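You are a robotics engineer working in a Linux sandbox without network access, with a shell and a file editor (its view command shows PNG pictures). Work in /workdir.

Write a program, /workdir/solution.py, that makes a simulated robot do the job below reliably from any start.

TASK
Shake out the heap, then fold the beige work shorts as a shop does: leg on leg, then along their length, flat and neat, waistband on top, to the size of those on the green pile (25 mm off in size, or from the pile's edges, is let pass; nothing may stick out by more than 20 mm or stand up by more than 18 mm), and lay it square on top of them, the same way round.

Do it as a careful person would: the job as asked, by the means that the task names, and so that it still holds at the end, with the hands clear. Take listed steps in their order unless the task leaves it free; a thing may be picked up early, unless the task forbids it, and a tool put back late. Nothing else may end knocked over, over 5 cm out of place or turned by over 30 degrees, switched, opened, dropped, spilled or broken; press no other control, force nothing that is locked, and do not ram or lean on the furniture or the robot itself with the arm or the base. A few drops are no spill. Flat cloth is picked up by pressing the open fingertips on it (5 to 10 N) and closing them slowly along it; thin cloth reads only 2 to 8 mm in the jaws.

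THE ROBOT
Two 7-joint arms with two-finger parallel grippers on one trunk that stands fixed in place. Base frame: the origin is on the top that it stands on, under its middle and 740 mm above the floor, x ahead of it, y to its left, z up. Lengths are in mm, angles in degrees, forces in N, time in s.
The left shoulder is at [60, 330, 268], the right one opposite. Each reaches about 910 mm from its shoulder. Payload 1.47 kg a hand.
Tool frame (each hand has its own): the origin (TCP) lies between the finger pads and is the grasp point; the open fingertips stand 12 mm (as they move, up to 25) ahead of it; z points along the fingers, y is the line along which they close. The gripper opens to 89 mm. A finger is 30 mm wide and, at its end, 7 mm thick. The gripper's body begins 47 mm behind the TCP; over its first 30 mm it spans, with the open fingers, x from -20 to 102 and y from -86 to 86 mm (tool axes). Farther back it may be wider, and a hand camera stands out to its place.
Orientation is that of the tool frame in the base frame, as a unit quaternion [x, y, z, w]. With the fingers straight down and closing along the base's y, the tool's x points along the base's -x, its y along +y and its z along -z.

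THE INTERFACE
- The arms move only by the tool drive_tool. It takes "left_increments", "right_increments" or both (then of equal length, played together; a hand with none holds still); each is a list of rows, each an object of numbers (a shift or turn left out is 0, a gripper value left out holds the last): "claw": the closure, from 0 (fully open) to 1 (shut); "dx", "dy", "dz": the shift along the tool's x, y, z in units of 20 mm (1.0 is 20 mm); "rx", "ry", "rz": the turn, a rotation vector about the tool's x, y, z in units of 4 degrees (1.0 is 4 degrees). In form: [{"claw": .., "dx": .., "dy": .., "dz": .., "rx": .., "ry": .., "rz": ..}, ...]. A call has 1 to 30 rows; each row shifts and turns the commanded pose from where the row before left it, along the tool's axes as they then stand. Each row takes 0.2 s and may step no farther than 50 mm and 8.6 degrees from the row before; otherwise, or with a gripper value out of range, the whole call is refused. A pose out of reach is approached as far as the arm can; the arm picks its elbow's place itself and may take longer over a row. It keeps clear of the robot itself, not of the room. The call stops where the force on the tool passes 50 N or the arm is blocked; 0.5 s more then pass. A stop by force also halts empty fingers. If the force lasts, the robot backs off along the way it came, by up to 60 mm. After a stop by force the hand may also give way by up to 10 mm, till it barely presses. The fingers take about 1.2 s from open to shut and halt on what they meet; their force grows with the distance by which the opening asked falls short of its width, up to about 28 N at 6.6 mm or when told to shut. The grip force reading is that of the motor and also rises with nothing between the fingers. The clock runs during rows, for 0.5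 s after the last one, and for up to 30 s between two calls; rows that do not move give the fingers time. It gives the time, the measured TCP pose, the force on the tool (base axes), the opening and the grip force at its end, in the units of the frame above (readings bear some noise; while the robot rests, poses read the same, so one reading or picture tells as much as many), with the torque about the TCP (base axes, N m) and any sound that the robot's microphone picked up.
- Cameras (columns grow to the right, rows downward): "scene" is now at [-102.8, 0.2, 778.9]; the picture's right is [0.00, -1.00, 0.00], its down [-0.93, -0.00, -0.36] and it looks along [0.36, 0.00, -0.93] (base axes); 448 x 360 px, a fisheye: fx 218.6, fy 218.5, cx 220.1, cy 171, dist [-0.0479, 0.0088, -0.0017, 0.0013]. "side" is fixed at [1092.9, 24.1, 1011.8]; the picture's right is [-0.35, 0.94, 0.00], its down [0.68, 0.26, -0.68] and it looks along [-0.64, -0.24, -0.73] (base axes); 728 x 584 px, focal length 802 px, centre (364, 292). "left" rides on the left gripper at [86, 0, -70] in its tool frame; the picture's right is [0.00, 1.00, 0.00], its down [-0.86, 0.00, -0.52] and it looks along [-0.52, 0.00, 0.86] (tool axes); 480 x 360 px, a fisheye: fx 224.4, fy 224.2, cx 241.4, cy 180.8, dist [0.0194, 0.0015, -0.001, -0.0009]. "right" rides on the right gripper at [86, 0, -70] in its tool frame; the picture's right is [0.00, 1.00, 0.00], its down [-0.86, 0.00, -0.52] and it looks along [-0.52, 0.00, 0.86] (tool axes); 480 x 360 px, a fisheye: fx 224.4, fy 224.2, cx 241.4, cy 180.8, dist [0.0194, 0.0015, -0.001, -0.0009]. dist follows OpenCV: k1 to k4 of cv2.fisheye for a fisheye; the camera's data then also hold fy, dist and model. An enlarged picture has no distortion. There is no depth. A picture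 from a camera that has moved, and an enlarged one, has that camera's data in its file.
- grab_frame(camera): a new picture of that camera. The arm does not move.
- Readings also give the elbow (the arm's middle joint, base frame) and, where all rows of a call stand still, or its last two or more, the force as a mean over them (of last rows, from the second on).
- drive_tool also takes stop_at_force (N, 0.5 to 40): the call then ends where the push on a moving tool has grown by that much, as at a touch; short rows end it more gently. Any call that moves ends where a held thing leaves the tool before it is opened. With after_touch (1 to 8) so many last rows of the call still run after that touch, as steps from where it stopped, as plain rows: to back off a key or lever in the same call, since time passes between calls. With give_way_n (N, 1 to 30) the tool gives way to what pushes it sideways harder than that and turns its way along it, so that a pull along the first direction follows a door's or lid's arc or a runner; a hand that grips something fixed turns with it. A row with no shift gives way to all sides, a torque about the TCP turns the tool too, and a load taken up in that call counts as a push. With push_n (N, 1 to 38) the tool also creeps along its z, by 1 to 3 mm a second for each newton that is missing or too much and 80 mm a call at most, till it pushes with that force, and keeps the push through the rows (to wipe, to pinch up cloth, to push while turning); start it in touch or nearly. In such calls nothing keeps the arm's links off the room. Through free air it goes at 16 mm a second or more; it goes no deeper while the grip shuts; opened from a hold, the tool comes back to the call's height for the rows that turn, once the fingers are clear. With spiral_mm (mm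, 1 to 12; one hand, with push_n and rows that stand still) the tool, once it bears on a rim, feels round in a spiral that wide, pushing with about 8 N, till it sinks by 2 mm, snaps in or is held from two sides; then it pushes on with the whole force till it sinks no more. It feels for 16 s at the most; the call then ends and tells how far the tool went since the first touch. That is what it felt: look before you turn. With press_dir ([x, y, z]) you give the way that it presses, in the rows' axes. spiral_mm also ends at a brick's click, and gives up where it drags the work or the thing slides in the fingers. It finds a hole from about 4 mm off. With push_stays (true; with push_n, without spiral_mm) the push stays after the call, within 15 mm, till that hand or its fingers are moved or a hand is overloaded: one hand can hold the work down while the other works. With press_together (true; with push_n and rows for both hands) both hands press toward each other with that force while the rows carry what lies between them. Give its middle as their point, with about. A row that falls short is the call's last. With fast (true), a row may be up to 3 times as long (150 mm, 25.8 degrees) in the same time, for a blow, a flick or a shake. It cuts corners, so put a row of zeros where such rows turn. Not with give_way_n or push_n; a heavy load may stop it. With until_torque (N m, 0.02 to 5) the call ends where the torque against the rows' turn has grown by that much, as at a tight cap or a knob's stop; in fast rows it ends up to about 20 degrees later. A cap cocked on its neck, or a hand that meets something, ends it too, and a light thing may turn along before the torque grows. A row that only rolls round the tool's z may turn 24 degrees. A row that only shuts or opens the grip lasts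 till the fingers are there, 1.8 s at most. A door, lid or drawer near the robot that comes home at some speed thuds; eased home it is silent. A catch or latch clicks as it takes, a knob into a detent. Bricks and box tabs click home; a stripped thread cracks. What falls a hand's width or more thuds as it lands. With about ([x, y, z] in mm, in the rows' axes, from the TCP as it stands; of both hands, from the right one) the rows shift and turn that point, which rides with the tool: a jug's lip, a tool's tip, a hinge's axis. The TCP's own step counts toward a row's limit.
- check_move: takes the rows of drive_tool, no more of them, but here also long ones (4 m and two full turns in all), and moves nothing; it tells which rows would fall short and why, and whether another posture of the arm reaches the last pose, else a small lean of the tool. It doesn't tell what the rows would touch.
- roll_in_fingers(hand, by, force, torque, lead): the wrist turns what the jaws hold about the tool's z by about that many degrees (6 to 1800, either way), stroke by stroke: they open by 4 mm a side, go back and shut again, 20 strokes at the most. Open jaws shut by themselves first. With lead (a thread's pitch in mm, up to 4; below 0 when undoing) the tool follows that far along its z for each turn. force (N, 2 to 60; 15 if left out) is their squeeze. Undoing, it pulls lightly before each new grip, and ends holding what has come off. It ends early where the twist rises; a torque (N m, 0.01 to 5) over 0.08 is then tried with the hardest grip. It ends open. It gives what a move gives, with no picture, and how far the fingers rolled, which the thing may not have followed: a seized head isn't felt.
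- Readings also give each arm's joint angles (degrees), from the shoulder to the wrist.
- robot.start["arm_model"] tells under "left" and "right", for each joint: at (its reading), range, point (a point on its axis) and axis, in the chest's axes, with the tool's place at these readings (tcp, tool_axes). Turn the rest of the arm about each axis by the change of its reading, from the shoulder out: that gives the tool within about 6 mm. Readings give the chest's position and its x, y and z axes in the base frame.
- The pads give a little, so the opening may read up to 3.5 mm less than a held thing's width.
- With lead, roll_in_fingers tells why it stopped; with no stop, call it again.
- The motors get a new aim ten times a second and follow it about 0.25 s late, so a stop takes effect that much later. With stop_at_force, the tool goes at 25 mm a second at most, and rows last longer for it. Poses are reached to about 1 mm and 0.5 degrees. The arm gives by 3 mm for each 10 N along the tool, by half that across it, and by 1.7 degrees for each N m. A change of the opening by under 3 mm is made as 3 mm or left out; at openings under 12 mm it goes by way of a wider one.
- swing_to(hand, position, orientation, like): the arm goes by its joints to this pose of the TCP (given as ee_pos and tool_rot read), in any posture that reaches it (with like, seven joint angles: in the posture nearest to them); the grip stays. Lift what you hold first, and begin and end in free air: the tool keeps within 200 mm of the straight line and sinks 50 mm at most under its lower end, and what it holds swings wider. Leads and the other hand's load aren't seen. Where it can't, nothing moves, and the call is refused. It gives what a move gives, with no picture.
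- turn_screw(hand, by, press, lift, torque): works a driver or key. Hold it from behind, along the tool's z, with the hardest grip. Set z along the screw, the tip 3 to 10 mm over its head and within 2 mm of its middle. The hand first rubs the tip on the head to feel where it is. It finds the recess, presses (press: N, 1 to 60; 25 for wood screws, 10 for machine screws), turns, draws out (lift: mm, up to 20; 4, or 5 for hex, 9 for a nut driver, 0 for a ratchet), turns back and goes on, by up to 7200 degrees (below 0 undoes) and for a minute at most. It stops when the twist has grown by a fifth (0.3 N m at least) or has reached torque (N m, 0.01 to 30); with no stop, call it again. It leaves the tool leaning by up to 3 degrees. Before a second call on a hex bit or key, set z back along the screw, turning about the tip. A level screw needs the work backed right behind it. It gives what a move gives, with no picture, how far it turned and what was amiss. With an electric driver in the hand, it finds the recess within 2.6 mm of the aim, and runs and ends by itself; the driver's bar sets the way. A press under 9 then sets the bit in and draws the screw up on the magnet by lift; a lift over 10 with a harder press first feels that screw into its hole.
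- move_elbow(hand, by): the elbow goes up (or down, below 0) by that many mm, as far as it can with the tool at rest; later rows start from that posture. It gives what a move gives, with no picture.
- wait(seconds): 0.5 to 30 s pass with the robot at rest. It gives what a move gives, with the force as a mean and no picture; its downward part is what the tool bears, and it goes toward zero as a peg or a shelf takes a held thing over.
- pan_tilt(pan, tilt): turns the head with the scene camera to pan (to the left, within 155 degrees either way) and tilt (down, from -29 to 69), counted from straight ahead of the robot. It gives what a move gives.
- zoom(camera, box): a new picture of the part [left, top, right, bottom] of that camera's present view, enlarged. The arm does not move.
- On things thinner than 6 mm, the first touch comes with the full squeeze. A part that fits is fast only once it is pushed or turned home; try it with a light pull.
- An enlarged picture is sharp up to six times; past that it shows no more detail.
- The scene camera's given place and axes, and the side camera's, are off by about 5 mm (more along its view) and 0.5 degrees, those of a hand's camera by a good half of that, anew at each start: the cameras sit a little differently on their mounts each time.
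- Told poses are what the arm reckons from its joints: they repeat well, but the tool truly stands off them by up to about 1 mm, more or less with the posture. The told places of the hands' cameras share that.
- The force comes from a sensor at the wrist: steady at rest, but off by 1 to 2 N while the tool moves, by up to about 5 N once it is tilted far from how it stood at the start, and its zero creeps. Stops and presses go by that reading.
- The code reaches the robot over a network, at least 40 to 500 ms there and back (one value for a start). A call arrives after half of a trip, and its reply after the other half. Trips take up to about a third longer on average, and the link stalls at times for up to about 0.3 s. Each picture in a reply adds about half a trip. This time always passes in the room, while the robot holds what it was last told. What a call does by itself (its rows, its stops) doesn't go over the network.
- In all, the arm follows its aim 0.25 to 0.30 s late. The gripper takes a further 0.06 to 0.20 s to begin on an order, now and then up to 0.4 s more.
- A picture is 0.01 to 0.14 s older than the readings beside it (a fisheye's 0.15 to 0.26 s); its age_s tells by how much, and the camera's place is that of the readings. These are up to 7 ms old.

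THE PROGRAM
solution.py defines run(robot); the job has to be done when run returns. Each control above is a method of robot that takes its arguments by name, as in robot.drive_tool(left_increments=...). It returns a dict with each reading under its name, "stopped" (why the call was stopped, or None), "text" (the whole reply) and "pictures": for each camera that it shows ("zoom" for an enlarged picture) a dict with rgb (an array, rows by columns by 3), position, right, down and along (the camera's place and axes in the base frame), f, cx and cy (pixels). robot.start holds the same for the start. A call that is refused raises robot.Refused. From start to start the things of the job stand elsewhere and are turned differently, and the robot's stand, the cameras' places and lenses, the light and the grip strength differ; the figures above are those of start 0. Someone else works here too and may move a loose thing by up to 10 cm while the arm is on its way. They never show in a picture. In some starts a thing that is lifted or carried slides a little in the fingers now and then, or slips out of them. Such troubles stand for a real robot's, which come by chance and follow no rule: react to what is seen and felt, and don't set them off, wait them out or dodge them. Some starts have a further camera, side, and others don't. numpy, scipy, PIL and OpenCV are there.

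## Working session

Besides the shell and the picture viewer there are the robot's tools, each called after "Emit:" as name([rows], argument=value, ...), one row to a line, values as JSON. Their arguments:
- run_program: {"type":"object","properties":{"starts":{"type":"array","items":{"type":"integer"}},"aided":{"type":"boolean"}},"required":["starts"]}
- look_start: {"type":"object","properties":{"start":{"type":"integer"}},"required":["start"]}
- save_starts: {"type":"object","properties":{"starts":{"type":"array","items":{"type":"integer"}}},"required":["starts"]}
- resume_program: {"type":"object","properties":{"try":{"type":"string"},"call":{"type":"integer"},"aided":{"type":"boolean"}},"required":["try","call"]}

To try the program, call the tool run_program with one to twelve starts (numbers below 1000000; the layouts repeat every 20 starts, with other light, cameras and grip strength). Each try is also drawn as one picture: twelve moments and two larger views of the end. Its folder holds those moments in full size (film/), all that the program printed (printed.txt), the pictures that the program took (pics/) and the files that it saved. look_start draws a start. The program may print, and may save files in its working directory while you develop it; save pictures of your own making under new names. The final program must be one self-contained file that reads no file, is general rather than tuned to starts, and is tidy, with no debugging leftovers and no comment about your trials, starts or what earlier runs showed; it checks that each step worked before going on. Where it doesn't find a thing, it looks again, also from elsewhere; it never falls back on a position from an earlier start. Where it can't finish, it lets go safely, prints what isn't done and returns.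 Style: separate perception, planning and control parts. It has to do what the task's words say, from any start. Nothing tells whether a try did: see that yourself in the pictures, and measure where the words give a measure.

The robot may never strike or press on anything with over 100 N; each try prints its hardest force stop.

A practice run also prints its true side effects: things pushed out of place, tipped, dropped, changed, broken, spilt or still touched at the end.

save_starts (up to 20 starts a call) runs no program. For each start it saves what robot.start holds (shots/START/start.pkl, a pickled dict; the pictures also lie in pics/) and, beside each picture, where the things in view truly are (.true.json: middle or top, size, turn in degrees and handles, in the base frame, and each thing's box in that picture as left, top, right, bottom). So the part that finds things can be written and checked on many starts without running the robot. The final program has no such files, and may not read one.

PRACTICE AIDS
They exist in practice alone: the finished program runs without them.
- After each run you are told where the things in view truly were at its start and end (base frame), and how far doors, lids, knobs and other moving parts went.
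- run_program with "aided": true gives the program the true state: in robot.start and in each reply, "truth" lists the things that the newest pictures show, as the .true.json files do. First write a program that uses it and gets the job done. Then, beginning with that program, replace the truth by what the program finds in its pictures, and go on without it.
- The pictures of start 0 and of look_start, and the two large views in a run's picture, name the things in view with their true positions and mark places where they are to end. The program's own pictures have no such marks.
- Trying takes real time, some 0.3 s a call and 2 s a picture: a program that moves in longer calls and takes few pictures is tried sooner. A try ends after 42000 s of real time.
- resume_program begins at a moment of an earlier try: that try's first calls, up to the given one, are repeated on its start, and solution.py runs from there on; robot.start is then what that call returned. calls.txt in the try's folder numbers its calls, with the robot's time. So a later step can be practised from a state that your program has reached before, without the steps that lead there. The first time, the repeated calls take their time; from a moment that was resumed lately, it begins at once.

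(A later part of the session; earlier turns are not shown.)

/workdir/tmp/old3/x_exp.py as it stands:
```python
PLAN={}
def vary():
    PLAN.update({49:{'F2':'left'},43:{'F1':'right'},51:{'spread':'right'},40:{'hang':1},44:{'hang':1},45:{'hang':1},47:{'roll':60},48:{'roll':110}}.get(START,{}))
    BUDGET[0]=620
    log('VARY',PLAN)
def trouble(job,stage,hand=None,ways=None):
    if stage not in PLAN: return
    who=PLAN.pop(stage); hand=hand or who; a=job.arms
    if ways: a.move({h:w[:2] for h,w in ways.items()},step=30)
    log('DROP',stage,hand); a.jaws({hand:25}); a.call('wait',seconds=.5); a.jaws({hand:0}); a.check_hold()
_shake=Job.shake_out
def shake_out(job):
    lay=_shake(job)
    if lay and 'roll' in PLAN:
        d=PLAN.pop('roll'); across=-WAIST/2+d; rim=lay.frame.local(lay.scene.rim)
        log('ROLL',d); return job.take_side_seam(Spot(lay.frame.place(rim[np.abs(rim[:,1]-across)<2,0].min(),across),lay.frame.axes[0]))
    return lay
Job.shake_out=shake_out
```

```bash
cd /workdir; cat dev/a_head.py dev/b_see.py
```

```text
from collections import namedtuple
from contextlib import suppress
from functools import partial

import cv2
import numpy as np
from scipy import ndimage as ndi
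from scipy.spatial.distance import cdist
from scipy.spatial.transform import Rotation as Rot

HANDS = ('left', 'right')
BASE = {'left': np.array([60., 330.]), 'right': np.array([60., -330.])}
WALL_Y = -480.
FINGERTIP = 25.
MOST_TWIST = 157.
HAND_OUTLINE = np.array([[0, 86, -60], [0, -86, -60], [115, 25, -70], [115, -25, -70]])
RADII = (50, 8)
SWIVELS = {'left': range(-32, 33, 8), 'right': range(-8, 57, 8), 'stretched': range(-32, 33, 8)}
SEEDS = {'left': [11, -25, 0, 115, 0, 90, 0], 'right': [-60, -40, 55, 110, 32, 96, 0], 'stretched': [30, 15, 0, 80, 0, 90, 0]}


class Setback(Exception):
    """A step did not go as it should."""


class Refusal(Setback):
    """The robot would not begin a step."""


def other(hand):
    return HANDS[hand == 'left']


def unit(v):
    v = np.asarray(v, float)
    return v / (np.linalg.norm(v, axis=-1, keepdims=True) + 1e-9)


def heading(deg):
    return np.array([np.cos(np.radians(deg)), np.sin(np.radians(deg))])


def bearing(v):
    return np.degrees(np.arctan2(v[1], v[0]))


def left_of(v):
    return np.stack([-v[..., 1], v[..., 0]], -1)


def near_angle(angle, to, period=360.):
    return to + (angle - to + period / 2) % period - period / 2


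def pose(xy, z, yaw, lean=(0., 0.)):
    """A hand pose. yaw: where its camera side faces; lean: where the fingers point, in degrees off the plumb line."""
    return np.array([xy[0], xy[1], z, yaw, lean[0], lean[1]], float)


def overhang(lean):
    """From the TCP to the shut fingertips, as seen from above."""
    return FINGERTIP * np.sin(np.radians(np.linalg.norm(lean))) * unit(lean)


def reach(hand, xy, z, yaw, lean=(0., 0.)):
    """The pose with the fingertips over xy, leaning to or from the shoulder as much more as the arm needs to get there."""
    out = np.asarray(xy, float) - BASE[hand]
    given = np.dot(lean, unit(out))
    extra = np.array(sorted(np.arange(-45., 91 - given), key=abs))
    sin, cos = np.sin(np.radians(given + extra)), np.cos(np.radians(given + extra))
    wrist = np.hypot(np.linalg.norm(out) - (247 + FINGERTIP) * sin - 76 * cos, z - 268 + 247 * cos - 76 * sin)
    strain = np.maximum(0, np.maximum(wrist - 612, 200 - wrist))
    lean = lean + extra[np.argmin(strain)] * unit(out)
    return pose(xy - overhang(lean), z, np.clip(yaw, bearing(out) - MOST_TWIST, bearing(out) + MOST_TWIST), lean)


def rotation(p):
    upright = Rot.from_euler('ZY', [p[3] + 180, 180], degrees=True)
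    return Rot.from_rotvec([p[5], -p[4], 0], degrees=True) * upright


def pose_of(position, quaternion, yaw_near):
    turn = Rot.from_quat(quaternion)
    finger = turn.apply([0, 0, 1])
    lean = unit(finger[:2]) * np.degrees(np.arccos(np.clip(-finger[2], -1, 1)))
    side = (Rot.from_rotvec([-lean[1], lean[0], 0], degrees=True) * turn).apply([1, 0, 0])
    return pose(position, position[2], near_angle(bearing(side), yaw_near), lean)


def sample(ways, step, turn):
    """Cuts the hands' waypoints into equally many short steps."""
    paths = {hand: [] for hand in ways}
    for i in range(1, len(next(iter(ways.values())))):
        legs = {hand: way[i] - way[i - 1] for hand, way in ways.items()}
        n = max(max(np.linalg.norm(d[:3]) / step, (abs(d[3]) + np.linalg.norm(d[4:])) / turn) for d in legs.values())
        n = max(1, int(np.ceil(n)))
        for hand, d in legs.items():
            paths[hand] += [ways[hand][i - 1] + d * k / n for k in range(1, n + 1)]
    return paths


def gap(body, other_body):
    """How far (about mm) two arms are apart."""
    return min(cdist(own, theirs).min() - own_radius - their_radius
               for own, own_radius in zip(body, RADII) for theirs, their_radius in zip(other_body, RADII))


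def off_dead_point(q):
    """How far (0 to 1) a posture is from that in which the shoulder cannot move the elbow every way."""
    return np.hypot(np.sin(np.radians(q[1])), np.cos(np.radians(q[2])))


class Chain:
    """One arm's kinematics, to foresee where its elbow goes along a path."""

    def __init__(self, hand, start):
        model, chest = start['arm_model'][hand], np.array(start['chest position'])
        self.hand = hand
        self.points, self.axes = np.array(model['point']) + chest, unit(model['axis'])
        self.zero, self.range = np.array(model['at']), np.array(model['range'])
        self.tcp, self.tool = np.array(model['tcp']) + chest, np.array(model['tool_axes']).T

    def forward(self, q):
        turns = Rot.from_rotvec(self.axes * np.radians(q - self.zero)[:, None]).as_matrix()
        frame, shift, points, axes = np.eye(3), np.zeros(3), [], []
        for point, axis, turn in zip(self.points, self.axes, turns):
            points.append(frame @ point + shift)
            axes.append(frame @ axis)
            shift, frame = shift + frame @ (point - turn @ point), frame @ turn
        return frame @ self.tcp + shift, frame @ self.tool, np.array(points), np.array(axes)

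    def yaw_guess(self, q):
        """The hand's yaw, counted on past half a turn as the last joint is."""
        tcp, tool, _, _ = self.forward(np.r_[q[:6], 0])
        untwisted = pose_of(tcp, Rot.from_matrix(tool).as_quat(), bearing(tcp[:2] - BASE[self.hand]))
        return untwisted[3] + (q[6] if self.hand == 'left' else -q[6])

    def solve(self, q, target, rounds=3, swivel=None):
        """Least joint motion to the target, if asked with the elbow swung that far left. Gives the joints and the miss."""
        goal = rotation(target).as_matrix()
        for _ in range(rounds):
            tcp, tool, points, axes = self.forward(q)
            error = np.r_[(target[:3] - tcp) / 300, Rot.from_matrix(goal @ tool.T).as_rotvec()]
            jac = np.vstack([np.cross(axes, tcp - points).T / 300, axes.T])
            if swivel is not None:
                line = unit(points[5] - points[1])
                left = unit(np.cross([0, 0, 1], line))
                normal = heading(-swivel) @ [left, np.cross(line, left)]
                error = np.r_[error, normal @ (points[1] - points[3]) / 600]
                jac = np.vstack([jac, np.r_[np.cross(axes[:3], points[3] - points[:3]) @ normal / 600, np.zeros(4)]])
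            step = np.degrees(jac.T @ np.linalg.solve(jac @ jac.T + 1e-4 * np.eye(len(jac)), error))
            q = np.clip(q + step * min(1, 20 / (np.abs(step).max() + 1e-9)), *self.range.T)
        return q, 300 * np.linalg.norm(error[:6])

    def body(self, q):
        """Points along the arm's links, from the elbow's housing on, and round its hand."""
        tcp, tool, points, axes = self.forward(q)
        elbow, wrist = points[3], points[5]
        links = [np.linspace(elbow - 70 * axes[3], points[4], 5), np.linspace(elbow, points[4], 5), points[6],
                 np.linspace(points[1], elbow, 4), np.linspace(wrist, tcp - 110 * tool[:, 2], 3), points[1] + 125 * axes[1]]
        return np.vstack(links), tcp + HAND_OUTLINE @ tool.T

    def room(self, q):
        """How far (about mm) this posture is from the wall, the head's pole, the joints' ends and the shoulder's dead point."""
        links, hand = self.body(q)
        ends = np.minimum(q - self.range[:, 0], self.range[:, 1] - q).min()
        wall, pole = min(links[:, 1].min() - 45, hand[:, 1].min() - 10) - WALL_Y, np.hypot(*links[:11, :2].T).min() - 70
        return min(wall, pole, 16 + 120 * off_dead_point(q), links[5, 2] - 200, 8 * (ends - 3), 5 * (q[3] - 25), 5 * (q[5] + 30))

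    def follow(self, q, path):
        """The postures that the arm will take along the path, and the least room among them."""
        postures, least = [q], self.room(q)
        for target in path:
            q, miss = self.solve(q, target)
            if miss > 2:
                q, miss = self.solve(q, target, 8)
            postures.append(q)
            least = min(least, self.room(q), 100 - 20 * miss)
        return postures, least

    def postures(self, target, seed):
        """Elbow-up postures that reach the target, with the elbow at different places."""
        q = np.array(SEEDS[seed], float)
        tcp, tool, _, _ = self.forward(q)
        first = pose_of(tcp, Rot.from_matrix(tool).as_quat(), 0)
        twist = np.clip(first[3] - target[3], -170, 170)
        q[6] += twist if self.hand == 'right' else -twist
        first[3] -= twist
        swivels = SWIVELS[seed]
        for between in np.linspace(first, target, 12):
            q, _ = self.solve(q, between, 3, np.median(swivels) if seed == 'right' else None)
        return [self.solve(self.solve(q, target, 10, swivel)[0], target)[0] for swivel in swivels]

    def best_posture(self, ways, now=None, stretched=False, other_body=None):
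        """The posture to begin these waypoints in, and the least room along them."""
        path = sample({self.hand: np.array([ways[0], *ways])}, 60, 15)[self.hand]
        postures, options = self.postures(ways[0], 'stretched' if stretched else self.hand), []
        if now is not None and np.linalg.norm(self.forward(now)[0] - ways[0][:3]) < 30:
            postures += [self.solve(now + [roll, 0, -roll, 0, 0, 0, 0], ways[0], 10)[0] for roll in (-40, -25, -12, 12, 25, 40)]
        for q in postures:
            room, effort = self.follow(q, path)[1], 0
            if other_body is not None:
                room = min(room, gap(self.body(q), other_body) - 20)
            if now is not None:
                room = min(room, min(self.room(k) for k in np.linspace(now, q, 8)[1:]) + 25 + 2 * max(0, -self.room(now)))
                effort = np.abs(q - now)[:3].max()
            options.append((min(room, 60) - .05 * abs(q[4]) - .08 * effort, room, q))
        _, room, q = max(options, key=lambda option: option[0])
        return q, room


def best_pair(chains, ways, stretched):
    """The postures for both arms to begin their waypoints in, so that they keep clear of each other too."""
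    paths = sample({hand: np.array(way) for hand, way in ways.items()}, 70, 20)
    options = {hand: [] for hand in HANDS}
    for hand, chain in chains.items():
        for q in chain.postures(ways[hand][0], 'stretched' if hand in stretched else hand):
            postures, room = chain.follow(q, paths[hand])
            options[hand].append((q, room, [chain.body(k) for k in postures]))
    pairs = []
    for left, left_room, left_bodies in options['left']:
        for right, right_room, right_bodies in options['right']:
            rooms = np.minimum([left_room, right_room, min(map(gap, left_bodies, right_bodies)) - 35], 70)
            pairs.append((rooms.min() + .2 * rooms.sum() - .05 * abs(left[4]), {'left': left, 'right': right}, rooms))
    best = max(pairs, key=lambda pair: pair[0])
    log('pair_room', best[2], best[1])
    return best[1]


# ---------------------------------------------------------------- perception

WAIST, HIPS, PILE_TOP = 378., 515., 32.
ORIGIN = np.array([40., -500.])
GRID = np.stack(np.meshgrid(np.arange(760.), np.arange(1260.), indexing='ij'), -1) + ORIGIN
TINTS = {'table': (-.25, .22), 'beige': (.17, -.39), 'green': (-.18, -.3), 'grey': (0, -.02), 'yellow': (.2, -1.5),
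         'wood': (.55, -.45)}


def camera_axes(picture):
    return np.array([picture['right'], picture['down'], picture['along']])


def project(picture, xy, z):
    points = np.concatenate([xy, np.full_like(xy[..., :1], z)], -1)
    q = (points - picture['position']) @ camera_axes(picture).T
    if picture.get('model') == 'fisheye':
        radius = np.hypot(q[..., 0], q[..., 1]) + 1e-9
        angle = np.arctan2(radius, q[..., 2])
        scale = angle * np.polyval([*picture['dist'][::-1], 1], angle ** 2) / radius
    else:
        scale = 1 / np.maximum(q[..., 2], 1e-3)
    return np.stack([picture['cx'] + picture['f'] * scale * q[..., 0],
                     picture['cy'] + picture.get('fy', picture['f']) * scale * q[..., 1]], -1)


def plan_view(pictures, z):
    """The pictures laid on the level z, 1 mm a pixel; later ones cover earlier ones. The gripper's body is left out."""
    view = np.zeros((*GRID.shape[:2], 3), np.float32)
    best = np.full(GRID.shape[:2], -1.)
    for i, picture in enumerate(pictures):
        uv = project(picture, GRID, z).astype(np.float32)
        rows, columns = picture['rgb'].shape[:2] * np.array([.85 if picture.get('model') == 'fisheye' else 1, 1])
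        inside = np.minimum(np.minimum(uv[..., 0], columns - 1 - uv[..., 0]), np.minimum(uv[..., 1], rows - 1 - uv[..., 1]))
        rank = np.where(inside > 1, inside + 1000 * (i > 0), -1)
        warped = cv2.remap(picture['rgb'], uv[..., 0], uv[..., 1], cv2.INTER_CUBIC)
        view[rank > best] = warped[rank > best]
        best = np.maximum(best, rank)
    return view


def at(image, xy):
    """The image's values at these places of the table."""
    index = np.moveaxis(np.asarray(xy) - ORIGIN, -1, 0)
    return ndi.map_coordinates(np.asarray(image, np.float32), index, order=1, mode='nearest')


def sort_colours(view):
    """A mask for each tint, after taking out the colour cast by the blue table. Warm glare counts as beige."""
    smooth = cv2.GaussianBlur(view, (0, 0), 1.2)
    tint = np.log((smooth[..., [0, 2]] + 4) / (smooth[..., 1:2] + 4))
    lit = view.max(-1) > 22
    table = lit & (tint[..., 1] - tint[..., 0] > .25)
    if table.sum() > 5000:
        tint -= np.clip(np.median(tint[table], 0) - TINTS['table'], -.15, .15) * .7
    red, green, blue = np.moveaxis(smooth, -1, 0)
    tint[(red > 220) & (red > green - 4) & (green > blue + 16) & (blue > 140)] = TINTS['beige']
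    weight = np.array([1.5, 1], np.float32)
    nearest = np.argmin([np.linalg.norm((tint - np.float32(t)) * weight, axis=-1) for t in TINTS.values()], 0)
    return {name: lit & (nearest == i) for i, name in enumerate(TINTS)}


def disc(radius):
    return cv2.getStructuringElement(cv2.MORPH_ELLIPSE, (2 * radius + 1,) * 2)


def solid(mask, radius):
    """The mask without its specks and threads."""
    return cv2.morphologyEx(mask.astype(np.uint8), cv2.MORPH_OPEN, disc(radius))


def around(mask, radius):
    return cv2.dilate(solid(mask, 4), disc(radius)) > 0


def largest(mask, within=True):
    mask = cv2.morphologyEx(solid(mask, 3), cv2.MORPH_CLOSE, disc(2))
    labels, count = ndi.label(mask)
    if count == 0:
        return mask > 0
    sizes = ndi.sum(mask & within, labels, np.arange(1, count + 1))
    return ndi.binary_fill_holes(labels == 1 + np.argmax(sizes))


def far_edge(table):
    """How far ahead the table's top ends."""
    band = (GRID[0, :, 1] > -440) & (GRID[0, :, 1] < 400)
    share = table[:, band].mean(1)
    return GRID[np.flatnonzero(ndi.minimum_filter1d(share, 5) > .1).max(initial=0), 0, 0] + 3


def outline(mask):
    """The mask's rim in steps of 1 mm, counter-clockwise."""
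    rim = max(cv2.findContours(mask.astype(np.uint8), cv2.RETR_EXTERNAL, cv2.CHAIN_APPROX_NONE)[0], key=len)
    rim = ndi.gaussian_filter1d(rim[:, 0, ::-1] + ORIGIN, 2, axis=0, mode='wrap')
    if np.sum(rim[:, 0] * np.roll(rim[:, 1], -1) - rim[:, 1] * np.roll(rim[:, 0], -1)) < 0:
        rim = rim[::-1]
    rim = np.vstack([rim, rim[:1]])
    along = np.r_[0, np.cumsum(np.linalg.norm(np.diff(rim, axis=0), axis=1))]
    return np.stack([np.interp(np.arange(along[-1]), along, rim[:, k]) for k in (0, 1)], -1)


class Spot:
    """A place on the outline, and the way from it into the cloth."""

    def __init__(self, tip, inward):
        self.tip, self.inward = tip, inward


class Corner(Spot):
    def __init__(self, rim, index):
        near, far = ([rim[(index + sense * np.arange(*span)) % len(rim)] for sense in (1, -1)] for span in ((5, 17), (6, 32)))
        self.edges = [unit(arm[-4:].mean(0) - arm[:4].mean(0)) for arm in near]
        self.angle = np.degrees(np.arccos(np.clip(self.edges[0] @ self.edges[1], -1, 1)))
        inward = unit(unit(far[0].mean(0) - rim[index]) + unit(far[1].mean(0) - rim[index]))
        super().__init__(rim[index] - 2 * inward, inward)
        self.stitches, self.band = 0., left_of(inward)

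    def examine(self, picture):
        """Finds out from an enlargement whether the waistband ends here, and on which side it runs."""
        light = np.log(picture['rgb'].mean(-1, dtype=np.float32) + 8)
        strengths = [self.stitching(picture, light, edge, sense) for edge, sense in zip(self.edges, (1, -1))]
        self.stitches = max(strengths)
        self.band = left_of(self.inward) * (-1 if strengths[0] > strengths[1] else 1)

    def hand(self):
        """The hand on whose side this end of the waistband comes to lie without being turned over."""
        return 'right' if self.band @ left_of(self.inward) > 0 else 'left'

    def merit(self):
        """How much this looks like an end of the waistband."""
        return min(self.stitches, 30) - max(0, self.angle - 95)

    def is_sure(self):
        return self.stitches >= 22 and self.angle <= 106

    def stitching(self, picture, light, edge, sense):
        """Over how many mm the waistband's double line of stitches runs beside this edge."""
        along, across = np.meshgrid(np.arange(-6., 44), np.arange(24., 52, .5), indexing='ij')
        best = 0
        for skew in range(-24, 25, 4):
            way = heading(bearing(edge) + skew)
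            uv = project(picture, self.tip + along[..., None] * way + across[..., None] * sense * left_of(way), 5)
            strip = ndi.gaussian_filter(ndi.map_coordinates(light, [uv[..., 1], uv[..., 0]], order=1), (3, 1))
            for half in (4, 5, 6):
                outer, first, middle, second, inner = (strip[:, 12 + k * half:44 + k * half] for k in range(-2, 3))
                depth = np.minimum(np.minimum(outer, middle) - first, np.minimum(inner, middle) - second)
                depth = ndi.maximum_filter1d(depth, 3, axis=1)
                best = max(best, np.clip((depth - .004) / .02, 0, 1).sum(0).max())
        return best


def corners(rim):
    ahead, behind = unit(np.roll(rim, -18, 0) - rim), unit(rim - np.roll(rim, 18, 0))
    bend = np.degrees(np.arctan2(np.sum(left_of(behind) * ahead, 1), np.sum(ahead * behind, 1)))
    peaks = (bend > 35) & (bend == ndi.maximum_filter1d(bend, 41, mode='wrap'))
    return [Corner(rim, i) for i in np.flatnonzero(peaks)]


def box_round(picture, middle, radius):
    """The box in the picture that holds this much of the table round a place."""
    uv = project(picture, middle + radius * np.array([[1., 1], [1, -1], [-1, 1], [-1, -1]]), 5)
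    rows, columns = picture['rgb'].shape[:2]
    low = np.clip(uv.min(0), 0, [columns - 30, rows - 30])
    return np.r_[low, np.clip(uv.max(0), low + 30, [columns, rows])].round().astype(int).tolist()


def tiles(picture, points, size=430):
    """Boxes in the picture whose enlargements cover these places of the table."""
    low, high = points.min(0) - 25, points.max(0) + 25
    cuts = [np.linspace(a, b, 1 + int(np.ceil((b - a) / size))) for a, b in zip(low, high)]
    rows, columns = picture['rgb'].shape[:2]
    for xs in zip(cuts[0], cuts[0][1:]):
        for ys in zip(cuts[1], cuts[1][1:]):
            uv = project(picture, np.array([[x, y] for x in xs for y in ys]), 5)
            box = np.clip([uv.min(0) - 3, uv.max(0) + 3], 0, [columns, rows])
            if (box[1] - box[0]).min() > 20:
                yield box.ravel().round().astype(int).tolist()


def washed_out(view, beige, edge, hands):
    """Where the light turns the cloth white. The arms, which rise outward from their hands, are white too."""
    white = (view.min(-1) > 215) & (GRID[..., 0] < edge + 20) & (GRID[..., 1] > WALL_Y + 30) & (GRID[..., 0] > 140)
    for tip in hands:
        white &= (GRID - tip) @ unit(tip - [420, -80]) < -30
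    return ndi.binary_propagation(white & around(beige, 18), mask=white & around(beige, 150))


class Scene:
    """The shorts, as one look from above shows them at that level, perhaps held by hands or expected near a place."""

    def __init__(self, pictures, level=10, hands=(), near=None):
        self.view = plan_view(pictures, level)
        self.colours = sort_colours(self.view)
        self.edge = far_edge(self.colours['table'])
        beige = self.colours['beige'] | washed_out(self.view, self.colours['beige'], self.edge, hands)
        beige &= ~around(self.colours['yellow'], 12)
        self.cloth = largest(beige, GRID[..., 0] < self.edge - 10 if near is None else np.linalg.norm(GRID - near, axis=-1) < 90)
        self.points = GRID[self.cloth]
        if len(self.points) < 10000:
            raise Setback('the shorts are not in sight')
        self.rim = outline(self.cloth)
        self.corners = corners(self.rim)

    def corner_at(self, place):
        return min(self.corners, key=lambda corner: np.linalg.norm(corner.tip - place), default=None)

    def band_side(self, holder):
        """The way across the trailed shorts to the side where the waistband runs, which the holding hand's camera faces."""
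        across = left_of(unit(self.points.mean(0) - holder[:2]))
        return across * np.sign(heading(holder[3]) @ across)

    def band_turn(self, holder):
        """Where the waistband that runs from the holding hand ends or turns under: there the outline juts out most."""
        offsets = self.rim - holder[:2]
        beyond = np.maximum(0, np.abs(np.linalg.norm(offsets, axis=1) - 250) - 55)
        return Corner(self.rim, np.argmax(offsets @ self.band_side(holder) - 3 * beyond))

    def thick_spot(self, near):
        """The spot on the outline, near this place, that has plenty of cloth behind it."""
        depth = ndi.distance_transform_edt(self.cloth)
        inner = GRID[depth >= min(45, depth.max())]
        middle = inner[np.argmin(np.linalg.norm(inner - near, axis=1))]
        tip = self.rim[np.argmin(np.linalg.norm(self.rim - middle, axis=1))]
        return Spot(tip, unit(middle - tip))


class Frame:
    """Axes on the table: along the shorts from the waist to the hems, and across them to the left."""

    def __init__(self, origin, angle):
        self.origin, self.angle = origin, angle
        self.axes = np.array([heading(angle), heading(angle + 90)])

    def local(self, xy):
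        return (xy - self.origin) @ self.axes.T

    def place(self, along, across):
        return self.origin + np.array([along, across]) @ self.axes

    def sides(self, rim, stations):
        """How far to the left the outline's right and left edges are, at these distances from the waist."""
        local = self.local(rim)
        cuts = [local[np.abs(local[:, 0] - along) < 2, 1] for along in stations]
        return np.array([(cut.min(), cut.max()) if len(cut) else (0, 0) for cut in cuts]).T

    def extent(self, rim):
        """The outline's near, right, far and left bounds."""
        return np.percentile(self.local(rim), [1, 99], axis=0).ravel()

    def edge_spot(self, rim, along, side):
        """The place on the outline's left (1) or right (-1) edge, so far from the waist."""
        before, here, after = self.sides(rim, (along - 15, along, along + 15))[int(side > 0)]
        edge = unit(self.place(along + 15, after) - self.place(along - 15, before))
        return Spot(self.place(along, here), -side * left_of(edge))


def square_to_right_edge(rim):
    """The frame of folded shorts: at their near end, on their straight right edge."""
    counts = []
    for angle in np.arange(-30, 30.1, .5):
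        across = rim @ heading(angle + 90)
        counts.append((np.clip(1 - (across - np.percentile(across, 3)) / 6, 0, 1).sum(), angle))
    angle = max(counts)[1]
    local = Frame(np.zeros(2), angle).local(rim)
    right = np.percentile(local[:, 1], 8)
    near = np.percentile(local[(local[:, 1] > right + 25) & (local[:, 1] < right + 150), 0], 20)
    return Frame(Frame(np.zeros(2), angle).place(near, right), angle)


class Pile:
    def __init__(self, pictures):
        self.view = plan_view(pictures, PILE_TOP)
        green = largest(sort_colours(self.view)['green'])
        if green.sum() < 30000:
            raise Setback('the green pile is not in sight')
        self.points, self.rim = GRID[green], outline(green)
        self.frame = square_to_right_edge(self.rim)
        self.extent = self.frame.extent(self.rim)

    def beyond(self, xy):
        """How far these places are outside the pile's bounds."""
        local = self.frame.local(xy)
        return np.maximum(self.extent[:2] - local, local - self.extent[2:]).max(-1)


class Packet(Scene):
    """The folded shorts on the pile."""

    def __init__(self, pile, pictures):
        super().__init__(pictures, PILE_TOP + 15)
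        self.extent = pile.frame.extent(self.rim)
        errors = self.extent - pile.extent
        strayed = pile.beyond(GRID[largest(self.colours['green'])]).max(initial=0)
        self.misfit = max(*np.abs(errors), *np.abs(errors[2:] - errors[:2]), strayed)
        self.errors = np.r_[errors, strayed]  # debug


def mirror_frame(scene, left, right):
    """The frame on the middle of the waist about which the outline is most alike, and how far its halves differ."""
    rim = scene.rim[scene.rim[:, 0] < scene.edge - 15][::3]
    distance = ndi.distance_transform_edt(scene.cloth) + ndi.distance_transform_edt(~scene.cloth)
    options = []
    for turn in np.arange(-6, 6.1, .5):
        angle = bearing(left - right) - 90 + turn
        for shift in range(-12, 13, 2):
            frame = Frame((left + right) / 2 + shift * heading(angle + 90), angle)
            mirrored = frame.origin + (frame.local(rim) * [1, -1]) @ frame.axes
            misses = at(distance, mirrored) * (mirrored[:, 0] < scene.edge - 15)
            options.append((misses.mean(), np.percentile(misses, 95), frame))
    _, miss, frame = min(options, key=lambda option: option[0])
    return frame, miss


class Lay:
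    """The shorts as they lie after being drawn onto the table by the waistband, whose ends were let go at these places."""

    def __init__(self, scene, ends):
        self.scene = scene
        self.corners = {hand: scene.corner_at(ends[hand]) for hand in HANDS}
        left, right = (self.corners[hand].tip for hand in HANDS)
        self.waist = np.linalg.norm(left - right)
        self.frame, self.lopsided = mirror_frame(scene, left, right)
        self.hips = np.ptp(self.frame.sides(scene.rim, [250]))
        log('lay', left, right, self.waist, self.frame.origin, self.frame.angle, self.lopsided, self.hips)

    def is_wide(self):
        return WAIST - 45 < self.waist < WAIST + 25 and self.hips > HIPS - 20

    def is_flat(self):
        return self.is_wide() and self.lopsided < 14

    def halving_error(self, halved):
        """How far the outline of the halved shorts is from that of this lay's left half."""
        length = min(440, self.frame.local(np.array([self.scene.edge - 25, self.frame.origin[1] + 140]))[0])
        stations = np.arange(40, length, 20)
        right, left = self.frame.sides(halved.rim, stations)
        wanted = self.frame.sides(self.scene.rim, stations)[1]
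        near = self.frame.extent(halved.rim)[0]
        log('half right', right.round(), 'left', (left - wanted).round(), 'near', near)
        return max(np.abs(left - wanted).max(), -right.min(), np.abs(right[stations < 240]).max(), -near)
```

```bash
cd /workdir; cat dev/c_arms.py; cat dev/z_debug.py dev/x_exp.py
```

```text
# ---------------------------------------------------------------- control

SWING_Z = 150.


class Arms:
    def __init__(self, robot):
        self.robot, self.state = robot, robot.start
        self.chains = {hand: Chain(hand, robot.start) for hand in HANDS}
        self.holding, self.stretched = set(), set()

    def read(self, hand, name):
        return np.array(self.state[f'{hand}_{name}'], float)

    def pose(self, hand, yaw_near=None):
        if yaw_near is None:
            yaw_near = self.chains[hand].yaw_guess(self.read(hand, 'joint angles'))
        return pose_of(self.read(hand, 'ee_pos'), self.read(hand, 'tool_rot'), yaw_near)

    def tip(self, hand):
        now = self.pose(hand)
        return now[:2] + overhang(now[4:])

    def span(self):
        return np.linalg.norm(self.tip('left') - self.tip('right'))

    def call(self, name, **arguments):
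        try:
            self.state = getattr(self.robot, name)(**arguments)
        except self.robot.Refused as refusal:
            raise Refusal(f'{name} was refused: {refusal}')
        return self.state['stopped']

    def check_hold(self):
        empty = {hand for hand in self.holding if self.read(hand, 'width') < .6}
        if empty:
            self.holding -= empty
            raise Setback(f'the {min(empty)} hand has lost the shorts')

    def rows(self, hand, path):
        place, turn, rows = self.read(hand, 'ee_pos'), Rot.from_quat(self.read(hand, 'tool_rot')), []
        for target in path:
            shift = turn.inv().apply(target[:3] - place) / 20
            spin = (turn.inv() * rotation(target)).as_rotvec(degrees=True) / 4
            rows.append(dict(zip(('dx', 'dy', 'dz', 'rx', 'ry', 'rz'), map(float, (*shift, *spin)))))
            place, turn = target[:3], rotation(target)
        return rows

    def move(self, goals, step=45., room=2., **options):
        """Straight legs through each hand's waypoints, played together. True if a touch that was asked for ended it."""
        paths = sample({hand: np.vstack([self.pose(hand), ways]) for hand, ways in goals.items()}, step, 8)
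        while any(paths.values()):
            for hand, path in paths.items():
                self.make_room(hand, path, room)
            count = 30 if options else min(self.foreseeable(hand, path) for hand, path in paths.items())
            parts, paths = ({hand: path[part] for hand, path in paths.items()} for part in (np.s_[:count], np.s_[count:]))
            rows = {f'{hand}_increments': self.rows(hand, part) for hand, part in parts.items()}
            stopped = self.call('drive_tool', **rows, **options)
            self.check_hold()
            if stopped and 'stop_at_force' in options and 'as was asked' in stopped:
                return True
            if stopped:
                raise Setback(stopped)
            for hand, part in parts.items():
                if np.linalg.norm(part[-1][:3] - self.read(hand, 'ee_pos')) > 15:
                    raise Setback(f'the {hand} arm fell short')
        return False

    def foreseeable(self, hand, path):
        """How many steps to go at once: few near the shoulder's dead point, where the elbow may stray toward the wall."""
        postures, _ = self.chains[hand].follow(self.read(hand, 'joint angles'), path[:26])
        return next((i + 4 for i, q in enumerate(postures) if hand == 'right' and off_dead_point(q) < .33), 30)

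    def make_room(self, hand, path, wanted):
        """Takes another posture first, if high enough for that, where the present one lacks room along this path."""
        chain, joints = self.chains[hand], self.read(hand, 'joint angles')
        room = chain.follow(joints, sample({hand: np.array([self.pose(hand), *path])}, 45, 10)[hand])[1]
        if room < min(wanted, chain.room(joints) - 5):
            ways = [self.pose(hand), *path]
            better = self.foresee(hand, ways)[1]
            log('make_room', hand, room, better)
            if better > max(room + 10, -10) and ways[0][2] > SWING_Z:
                with suppress(Refusal):
                    return self.swing(hand, ways)
            if room < -10:
                raise Setback(f'the {hand} arm has no room for its move')

    def foresee(self, hand, ways, others_joints=None):
        """The posture to begin these waypoints in and the least room along them, with the other arm at rest."""
        if others_joints is None:
            others_joints = self.read(other(hand), 'joint angles')
        body = self.chains[other(hand)].body(others_joints)
        return self.chains[hand].best_posture(ways, self.read(hand, 'joint angles'), hand in self.stretched, body)

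    def swing(self, hand, ways, joints=None):
        if joints is None:
            joints, _ = self.foresee(hand, ways)
        stopped = self.call('swing_to', hand=hand, position=ways[0][:3].tolist(),
                            orientation=rotation(ways[0]).as_quat().tolist(), like=joints.tolist())
        if stopped:
            raise Setback(stopped)
        self.check_hold()

    def begin(self, hand, ways, joints=None):
        """Goes through free air to the first waypoint, in the posture that suits all of them."""
        self.rise([hand])
        try:
            self.swing(hand, ways, joints)
        except Refusal:
            log('refused', hand, ways[0])
            middle = (self.pose(hand) + ways[0]) / 2
            out = middle[:2] - BASE[hand]
            self.swing(hand, [reach(hand, BASE[hand] + unit(out) * max(np.linalg.norm(out), 430), 380, middle[3])])
            try:
                self.swing(hand, ways, joints)
            except Refusal:
                self.move({hand: ways[:1]}, room=15)

    def begin_both(self, ways):
        postures = best_pair(self.chains, ways, self.stretched)
        for hand in HANDS[::-1]:
            self.begin(hand, ways[hand], postures[hand])

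    def jaws(self, openings):
        self.call('drive_tool', **{f'{hand}_increments': [{'claw': float(1 - mm / 89)}] for hand, mm in openings.items()})

    def pinch(self, grips, force=7):
        """Presses the open fingertips on the cloth and closes them along it."""
        self.jaws({grip.hand: grip.bite.opening for grip in grips})
        self.move({grip.hand: grip.approach()[1:] for grip in grips})
        rows = {}
        for grip in grips:
            opening, sweep = grip.bite.opening, grip.bite.sweep
            shift = sweep * np.sign(grip.spot.inward @ heading(grip.yaw - 90)) / 160
            closing = [{'claw': float(1 - mm / 89), 'dy': float(shift)} for mm in np.linspace(opening, 12, 9)[1:]]
            rows[f'{grip.hand}_increments'] = [{'claw': 1 - opening / 89}] * 4 + closing + [{'claw': 1.}]
        self.call('drive_tool', push_n=force, **rows)
        self.move({grip.hand: [self.pose(grip.hand) + [0, 0, 8, 0, 0, 0]] for grip in grips})
        hands = [grip.hand for grip in grips]
        self.tighten(hands)
        self.holding |= {hand for hand in hands if self.read(hand, 'width') > 1}

    def tighten(self, hands):
        """Jaws that have halted before their full squeeze are eased and shut again."""
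        for _ in range(3):
            weak = [hand for hand in hands if self.read(hand, 'grasp_force') < 14]
            if not weak:
                return
            self.jaws({hand: self.read(hand, 'width') + 3 for hand in weak})
            self.jaws({hand: 0 for hand in weak})

    def release(self, hands, opening=40):
        """Opens the jaws and draws the fingers back out of the cloth."""
        self.holding -= set(hands)
        self.jaws({hand: opening for hand in hands})
        if low := self.below(hands, SWING_Z):
            self.move({hand: [p - np.r_[rotation(p).apply([0, 0, 70]), 0, 0, 0]] for hand, p in low.items()}, 20, -np.inf)

    def rise(self, hands, z=SWING_Z):
        if low := self.below(hands, z - 10):
            self.move({hand: [reach(hand, p[:2], z, p[3])] for hand, p in low.items()}, room=-np.inf)

    def below(self, hands, z):
        return {hand: self.pose(hand) for hand in hands if self.pose(hand)[2] < z}


import time, pickle, os
T0=time.time(); LOG=open('log.txt','w'); np.set_printoptions(precision=1,suppress=True,linewidth=250)
START=int(os.getcwd().split('start')[-1]) if 'start' in os.getcwd() else 0
BUDGET=[650]
def log(*a): print(*a,file=LOG,flush=True)
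class Out(BaseException): pass
_call=Arms.call
def call(self,name,**k):
    try: st=_call(self,name,**k)
    except Refusal as e: log('REFUSED',name,k.get('hand'),np.round(k.get('position',0)),np.round(k.get('like',0)),e); raise
    log('t=%.1f r=%.0f %s'%(self.state['clock'],time.time()-T0,name[:5]),*['%s%s F%s w%.1f g%.0f m%.0f'%(h[0].upper(),np.round(self.pose(h)).astype(int).tolist(),self.read(h,'contact_force'),self.read(h,'width'),self.read(h,'grasp_force'),self.chains[h].room(self.read(h,'joint angles'))) for h in HANDS],(st or '')[:100],'|',*[self.read(h,'joint angles').round().astype(int).tolist() for h in HANDS],'gap %.0f'%gap(*[self.chains[h].body(self.read(h,'joint angles')) for h in HANDS]))
    return st
Arms.call=call
def truth(rep,name='beige'):
    t=[t for t in rep.get('truth',[]) or [] if name in t['name']]
    return max(t,key=lambda k:k['centre'][2]) if t else None
LAST={}
def _enlarge(self,hand,box):
    rep=self.robot.zoom(camera=hand,box=box)
    for n in ('beige','green'):
        if truth(rep,n): LAST[n]=truth(rep,n)
    return rep['pictures']['zoom']
Job.enlarge=_enlarge
def brief(t):
    if t: log('   own',np.array(t['own_corners']).astype(int).tolist(),'neck',t['neck'],'open',t['lies_open'],'top',t['top_z'],'corners',np.array(t['corners']).astype(int).tolist())
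    return t
NS=[0]
def keep(view,info=None):
    NS[0]+=1; cv2.imwrite('view%02d.png'%NS[0],np.clip(view,0,255).astype(np.uint8)[::-1,::-1,::-1]); pickle.dump(info,open('view%02d.pkl'%NS[0],'wb'))
def note(job,sc,tag):
    t=LAST.pop('beige',None); p=job.pile
    keep(sc.view,dict(t=t,V=tag,edge=job.edge,green=LAST.get('green'),pile=p and p.rim,frame=p and (p.frame.origin,p.frame.angle),corners=[dict(c.__dict__) for c in sc.corners]))
    def lab(c):
        if not t: return ''
        d=np.linalg.norm(np.array(t['own_corners'])[:,:2]-c.tip,axis=1); return 'hhAB'[d.argmin()] if d.min()<26 else '-'
    log('VIEW',NS[0],tag,'t=%.0f'%job.arms.state['clock'],*(['%s%s w%.0f a%.0f'%(lab(c),c.tip.round().astype(int),c.stitches,c.angle) for c in sc.corners] if tag=='survey' else [])); brief(t)
    if tag=='survey' and job.arms.state['clock']>BUDGET[0]: raise Out()
def peek(job,box=None):
    brief(truth(job.robot.zoom(camera='scene',box=box) if box else job.robot.grab_frame(camera='left')))
_run=run
def run(robot):
    if 'arm_model' not in robot.start: robot.start['arm_model']=pickle.load(open('/workdir/shots/3/start.pkl','rb'))['arm_model']
    vary()
    try: _run(robot)
    except Out: log('OUT OF BUDGET')
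PLAN={}
def vary():
    LR=['left','right']*3
    PLAN.update({60:{'again':LR},64:{'again':LR[1:]},71:{'again':LR},67:{'spread':'right','again':LR[1:]},65:{'hang':1,'again':LR},68:{'hang':1,'again':LR},
      70:{'hang':1,'again':LR},62:{'hang':1,'again':LR},66:{'F1':'right'},73:{'F2':'left'}}.get(START,{}))
    BUDGET[0]=450
    log('VARY',PLAN)
def trouble(job,stage,hand=None,ways=None):
    if stage not in PLAN: return
    who=PLAN.pop(stage); hand=hand or who; a=job.arms
    if ways: a.move({h:w[:2] for h,w in ways.items()},step=30)
    log('DROP',stage,hand); a.jaws({hand:25}); a.call('wait',seconds=.5); a.jaws({hand:0}); a.check_hold()
_shake=Job.shake_out
def shake_out(job):
    lay=_shake(job)
    if lay: log('FLAT t=%.0f'%job.arms.state['clock'])
    if lay and PLAN.get('again'):
        if job.arms.state['clock']>BUDGET[0]-110: raise Out()
        h=PLAN['again'].pop(0); log('AGAIN',h); job.ends={h:job.ends[h]}; return job.take_one_end(lay.scene)
    return lay
Job.shake_out=shake_out
```

```bash
cd /workdir; sed -n 1,260p dev/d_job.py
```

```text
# ---------------------------------------------------------------- planning

PARK = {'left': pose((330, 470), 400, 0), 'right': pose((250, -335), 850, 0, (70, 0))}
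LOOKOUTS = [(445, -100), (445, 100), (480, -200), (450, 350)]
SIDE = {'left': 1, 'right': -1}
TOUCH_Z, HOVER_Z = 40., 180.
Bite = namedtuple('Bite', 'opening inset sweep tilt thickness', defaults=(0., 0., 1.))
NIP, SCOOP, PLEAT, TUFT = Bite(32., 11.), Bite(32., 10., 10., 5.), Bite(36., 24.), Bite(36., 48.)
SECOND_BITES = {NIP: SCOOP, SCOOP: PLEAT, PLEAT: TUFT}
FOLD_GRIP, FOLD_DEPTH = 224., 34.
SHORT, ONWARD = 8., 6.
VEER, AHEAD, MIDDLE = 13., 4., 122.
TENSION = 6.


def natural_yaw(hand, xy):
    return bearing(np.asarray(xy) - BASE[hand])


def viewpoint(place):
    """Where a hand's camera has this place in the middle of its picture."""
    return pose(np.asarray(place) - [110, 0], 490, 0, (15, 0))


class Grip:
    """A hand's pinch of a spot on the outline, with the jaws closing along the way into the cloth."""

    def __init__(self, hand, spot, bite=NIP, facing=None, level=0.):
        self.hand, self.spot, self.bite, self.level = hand, spot, bite, level
        natural = natural_yaw(hand, spot.tip)
        self.yaw = near_angle(near_angle(bearing(spot.inward) + 90, natural if facing is None else facing, 180), natural)

    @property
    def xy(self):
        return self.spot.tip + self.bite.inset * self.spot.inward

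    def above(self, z):
        lean = self.bite.tilt * self.spot.inward
        return reach(self.hand, self.xy - (z - 28) * np.radians(lean), z + self.level, self.yaw, lean)

    def approach(self):
        """From where the hand looks at the spot, clear of the other arm's shoulder, down to the cloth."""
        away = self.xy - BASE[other(self.hand)]
        aside = unit(away) * max(0, 250 - np.linalg.norm(away))
        return [self.above(HOVER_Z) + np.r_[aside, 0, 0, 0, 0], self.above(85), self.above(TOUCH_Z)]


def fetching_path(grip, heap):
    """Drags a corner out of the heap to where the other hand gets at it well."""
    goal = np.array([300, -20 + 50 * SIDE[grip.hand]])
    yaw = grip.yaw + near_angle(bearing(heap - goal) - bearing(grip.spot.inward), 0)
    return [grip.above(80), reach(grip.hand, goal - 30 * unit(goal - grip.xy), 80, yaw), reach(grip.hand, goal, TOUCH_Z, yaw)]


def trail_path(hand, start, edge, pile):
    """Up till the shorts hang from this hand, and down along the table with the waistband turned across the way."""
    far, left = min(edge - 120, 520), pile.frame.origin[1]
    first, last = np.array({'left': ((far, -270), (290, min(left - 60, 210))), 'right': ((far, left - 100), (380, -345))}[hand])
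    high = np.array([420, -80])
    yaw = near_angle(bearing(last - first) + 90 * SIDE[hand], natural_yaw(hand, high))
    return [reach(hand, (start[:2] + high) / 2, max(400, start[2]), start[3]),
            reach(hand, high, 720, yaw, (25, -25 * SIDE[hand])), reach(hand, first, 700, yaw),
            *[reach(hand, first + share * (last - first), z, yaw) for share, z in ((.3, 500), (.65, 260), (1, 45))]]


def far_end_merit(corner, holder, scene):
    """How much a corner of the trailed shorts looks like the far end, or a far fold, of the waistband that this hand holds."""
    offset, stitches = corner.tip - holder[:2], min(corner.stitches, 30)
    distance, unexpected = np.linalg.norm(offset), offset @ scene.band_side(holder) < 20
    astray = 2 * max(0, 190 - distance) + max(0, distance - 350) / 4
    return stitches / 2 + min(distance - 250, 60) / 10 - max(0, corner.angle - 108) / 3 - (35 - stitches) * unexpected - astray


class Spread:
    """Waypoints (ahead, height, aside) of both hands on the waistband. Both cameras face away from the anchor's side."""

    def __init__(self, edge, pile, anchor):
        self.edge, self.anchor, self.middle = edge, anchor, min(-15, pile.frame.origin[1] - 305)
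        waist_x = max(edge - 475, 60 + np.sqrt(max(0, 210 ** 2 - (158 + self.middle) ** 2)))
        self.hang = [(420, 560, 0)]
        self.shake = [(490, 500, 0), (410, 570, 0)] * 2 + self.hang
        self.draw = [(edge + 60, 520, 0), (edge + 50, 90, 0), (400, 60, 0), (waist_x, 42, 0)]
        self.preview = self.ways(self.hang + self.shake[:1] + self.draw + [(waist_x + 10, 110, 0)], WAIST - 20)

    def sweep(self, span):
        """Draws the shorts onto the table aslant, so that the waistband's loose end trails out beyond the other hand."""
        last = {'left': 175 - span / 2, 'right': span / 2 - 250 - self.middle}[self.anchor]
        first = last - 190 * SIDE[self.anchor]
        return [(self.edge + 60, 520, first), (self.edge + 30, 200, first), (self.edge - 20, 90, .7 * first + .3 * last),
                (305, 42, last)]

    def ways(self, points, span):
        return {hand: [reach(hand, (x, self.middle + aside + side * span / 2), z, side * (-110 if hand == self.anchor else 70))
                       for x, z, aside in points] for hand, side in SIDE.items()}


def turning_path(grip, frame, gap):
    """Over the frame's middle line, as a page is turned; the cloth below the hand begins `gap` off that line."""
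    along, across = frame.local(grip.xy)
    turn = near_angle(-2 * (bearing(grip.spot.inward) - frame.angle - 90), 0)
    width = -across - gap
    stations = [(-.55, .58), (0, .9), (0, .88), (.55, .52), (.85, .2), (1, 0)]
    path = []
    for i, (out, up) in enumerate(stations, 1):
        place = frame.place(along + ONWARD * i / 6, out * width + (-gap if i < 3 else gap - SHORT))
        path.append(reach(grip.hand, place, TOUCH_Z + up * (width - 15), grip.yaw + turn * i / 6))
    return path


def cross_fold_grips(lay, halved):
    """Grips on both edges of the halved shorts; the left one reaches round the edges of both legs."""
    edges = {hand: lay.frame.edge_spot(halved.rim, FOLD_GRIP, side) for hand, side in SIDE.items()}
    lower_leg = lay.frame.edge_spot(lay.scene.rim, FOLD_GRIP, 1)
    opening = np.clip((lower_leg.tip - edges['left'].tip) @ lower_leg.inward, 0, 25) + FOLD_DEPTH + 7
    both_legs = Bite(opening, inset=opening / 2 - 7, sweep=opening / 2 - 2, tilt=10., thickness=3.3)
    return [Grip('right', edges['right'], SCOOP), Grip('left', edges['left'], both_legs)]


def carrying_lean(hand, pile):
    """The hands lean apart while they carry the halved shorts."""
    return {'left': -25, 'right': 6}[hand] * pile.frame.axes[1]


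def lifting_path(grip, frame, pile):
    place = frame.place(FOLD_GRIP + 10, frame.local(grip.xy)[1] - grip.bite.sweep * SIDE[grip.hand])
    return [reach(grip.hand, place, z, frame.angle, carrying_lean(grip.hand, pile) * share) for z, share in ((100, .5), (350, 1))]


def laying_path(hand, pile, span):
    """The hanging legs touch the pile first and are drawn onto it; the waist's part comes down on top of them."""
    stations = [(40, 1, 345), (40, 1, 270), (60, 1, 225), (FOLD_GRIP - 30, .1, 100), (FOLD_GRIP + AHEAD, 0, 72)]
    return [reach(hand, pile.frame.place(along, MIDDLE + VEER * share + SIDE[hand] * span / 2), z, pile.frame.angle,
                  carrying_lean(hand, pile)) for along, share, z in stations]


def patting_rows(frame, packet):
    """Rows of pats with the left fingertips over the top layer, to and fro, from the fold to the waistband."""
    near, right, far, _ = packet.extent
    rows = []
    for i, along in enumerate(np.linspace(far - 12, near + 22, 9)):
        width = np.interp(along, (near, far - 50), (160, 245))
        places = [frame.place(along, right + across) for across in np.linspace(22, width, 6 if i < 3 else 5 if i < 6 else 4)]
        heights = (64, *[23 if i < 4 else 27] * 3, 64)
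        rows.append([reach('left', xy, PILE_TOP + z, frame.angle) for xy in places[::(-1) ** i] for z in heights])
    return rows


# ---------------------------------------------------------------- the job

class Job:
    def __init__(self, robot):
        self.robot, self.arms = robot, Arms(robot)
        self.pile = self.edge = None
        self.anchor = None      # the hand that holds what is taken for an end of the waistband
        self.reached = 0        # how much of the waistband has been between the hands with that hold
        self.hold = None        # where the shorts were last held as they were laid down
        self.ends = {}          # where the hands have just left ends of the waistband
        self.tried = []         # places that were no good since the shorts last moved

    # Looking

    def park(self, hand):
        if hand not in self.arms.holding and np.linalg.norm(self.arms.pose(hand) - PARK[hand]) > 10:
            self.arms.begin(hand, [PARK[hand]])

    def enlarge(self, hand, box):
        return self.robot.zoom(camera=hand, box=box)['pictures']['zoom']

    def look(self, hand, places, kind):
        """Looks down on these places in turn, till what is sought is in sight. Gives it and the wide picture."""
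        self.park(other(hand))
        for place in places:
            self.arms.begin(hand, [viewpoint(place)])
            self.arms.jaws({hand: 80})
            wide = self.robot.grab_frame(camera=hand)['pictures'][hand]
            try:
                return kind([wide] + [self.enlarge(hand, box) for box in tiles(wide, kind([wide]).points)]), wide
            except Setback as setback:
                missing = setback
        raise missing

    def survey(self):
        hand = 'left' if 'right' in self.arms.holding else 'right'
        held = [self.arms.tip(holder) for holder in self.arms.holding]
        scene, wide = self.look(hand, LOOKOUTS, partial(Scene, hands=held))
        self.edge = self.edge or scene.edge
        if self.anchor:
            turn = scene.band_turn(self.arms.pose(self.anchor))
            if all(np.linalg.norm(corner.tip - turn.tip) > 30 for corner in scene.corners):
                scene.corners.append(turn)
        scene.corners = [corner for corner in scene.corners if corner.tip[0] < self.edge - 5
                         and all(np.linalg.norm(corner.tip - xy) > 150 for xy in held)]
        for corner in scene.corners:
            corner.examine(self.enlarge(hand, box_round(wide, corner.tip + 30 * corner.inward, 65)))
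        note(self, scene, 'survey')
        return scene

    def find_pile(self, green):
        places = ([green.mean(0)] if len(green) else []) + [(450, 450), (450, 200)]
        self.pile, _ = self.look('left', places, Pile)
        log('pile', self.pile.frame.origin, self.pile.frame.angle, self.pile.extent)

    def look_at_packet(self):
        packet, _ = self.look('left', [self.pile.points.mean(0), *LOOKOUTS], partial(Packet, self.pile))
        note(self, packet, 'packet')
        log('errors near right far left strayed', packet.errors, packet.misfit)
        return packet

    def confirm(self, grip):
        """Looks at the spot from straight above, and moves the grip to where the spot is now."""
        wide, spot = self.robot.grab_frame(camera=grip.hand)['pictures'][grip.hand], grip.spot
        scene = Scene([wide, self.enlarge(grip.hand, box_round(wide, spot.tip, 70))], 10 + grip.level, near=spot.tip)
        alike = [corner.tip for corner in scene.corners if isinstance(spot, Corner) and corner.inward @ spot.inward > .7]
        for places, most in ((alike, 25), (scene.rim, 20)):
            place = min(places, key=lambda xy: np.linalg.norm(xy - spot.tip), default=np.inf)
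            if np.linalg.norm(place - spot.tip) < most:
                log('confirm', grip.hand, spot.tip, place - spot.tip, most)
                spot.tip = place
                return
        raise Setback('the shorts are not where they were')

    # Taking hold and letting go

    def take(self, grips, later):
        """Takes these grips, in postures that suit the waypoints that follow; a pinch that gets too little is tried again."""
        arms, ways = self.arms, {grip.hand: grip.approach() + later[grip.hand] for grip in grips}
        if len(grips) == 2:
            arms.begin_both(ways)
        else:
            self.park(other(grips[0].hand))
            arms.begin(grips[0].hand, ways[grips[0].hand])
        for last in (False, False, True):
            arms.jaws({grip.hand: 70 for grip in grips})
            for grip in grips:
                self.confirm(grip)
            arms.pinch(grips)
            grips = [grip for grip in grips if grip.hand not in arms.holding
                     or not last and arms.read(grip.hand, 'width') < grip.bite.thickness]
            if not grips:
                return
            log('MISS', [(grip.hand, grip.bite, arms.read(grip.hand, 'width')) for grip in grips])
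            arms.release([grip.hand for grip in grips])
            for grip in grips:
                grip.bite = SECOND_BITES.get(grip.bite, grip.bite)
            arms.move({grip.hand: grip.approach()[:1] for grip in grips})
        raise Setback('the cloth does not come up between the fingers')

    def let_go(self, hands=HANDS, z=SWING_Z):
        if self.anchor in hands:
            self.anchor = None
        self.arms.release(hands)
        self.arms.rise(hands, z)
        self.arms.stretched = set()

    def stretch(self, direction, force):
        """Moves the left hand away from the right one till the cloth between them is taut. Gives their distance."""
        self.arms.move({'left': [self.arms.pose('left') + np.r_[200 * direction, 0, 0, 0, 0]]}, step=10, stop_at_force=force)
        return self.arms.span()
```

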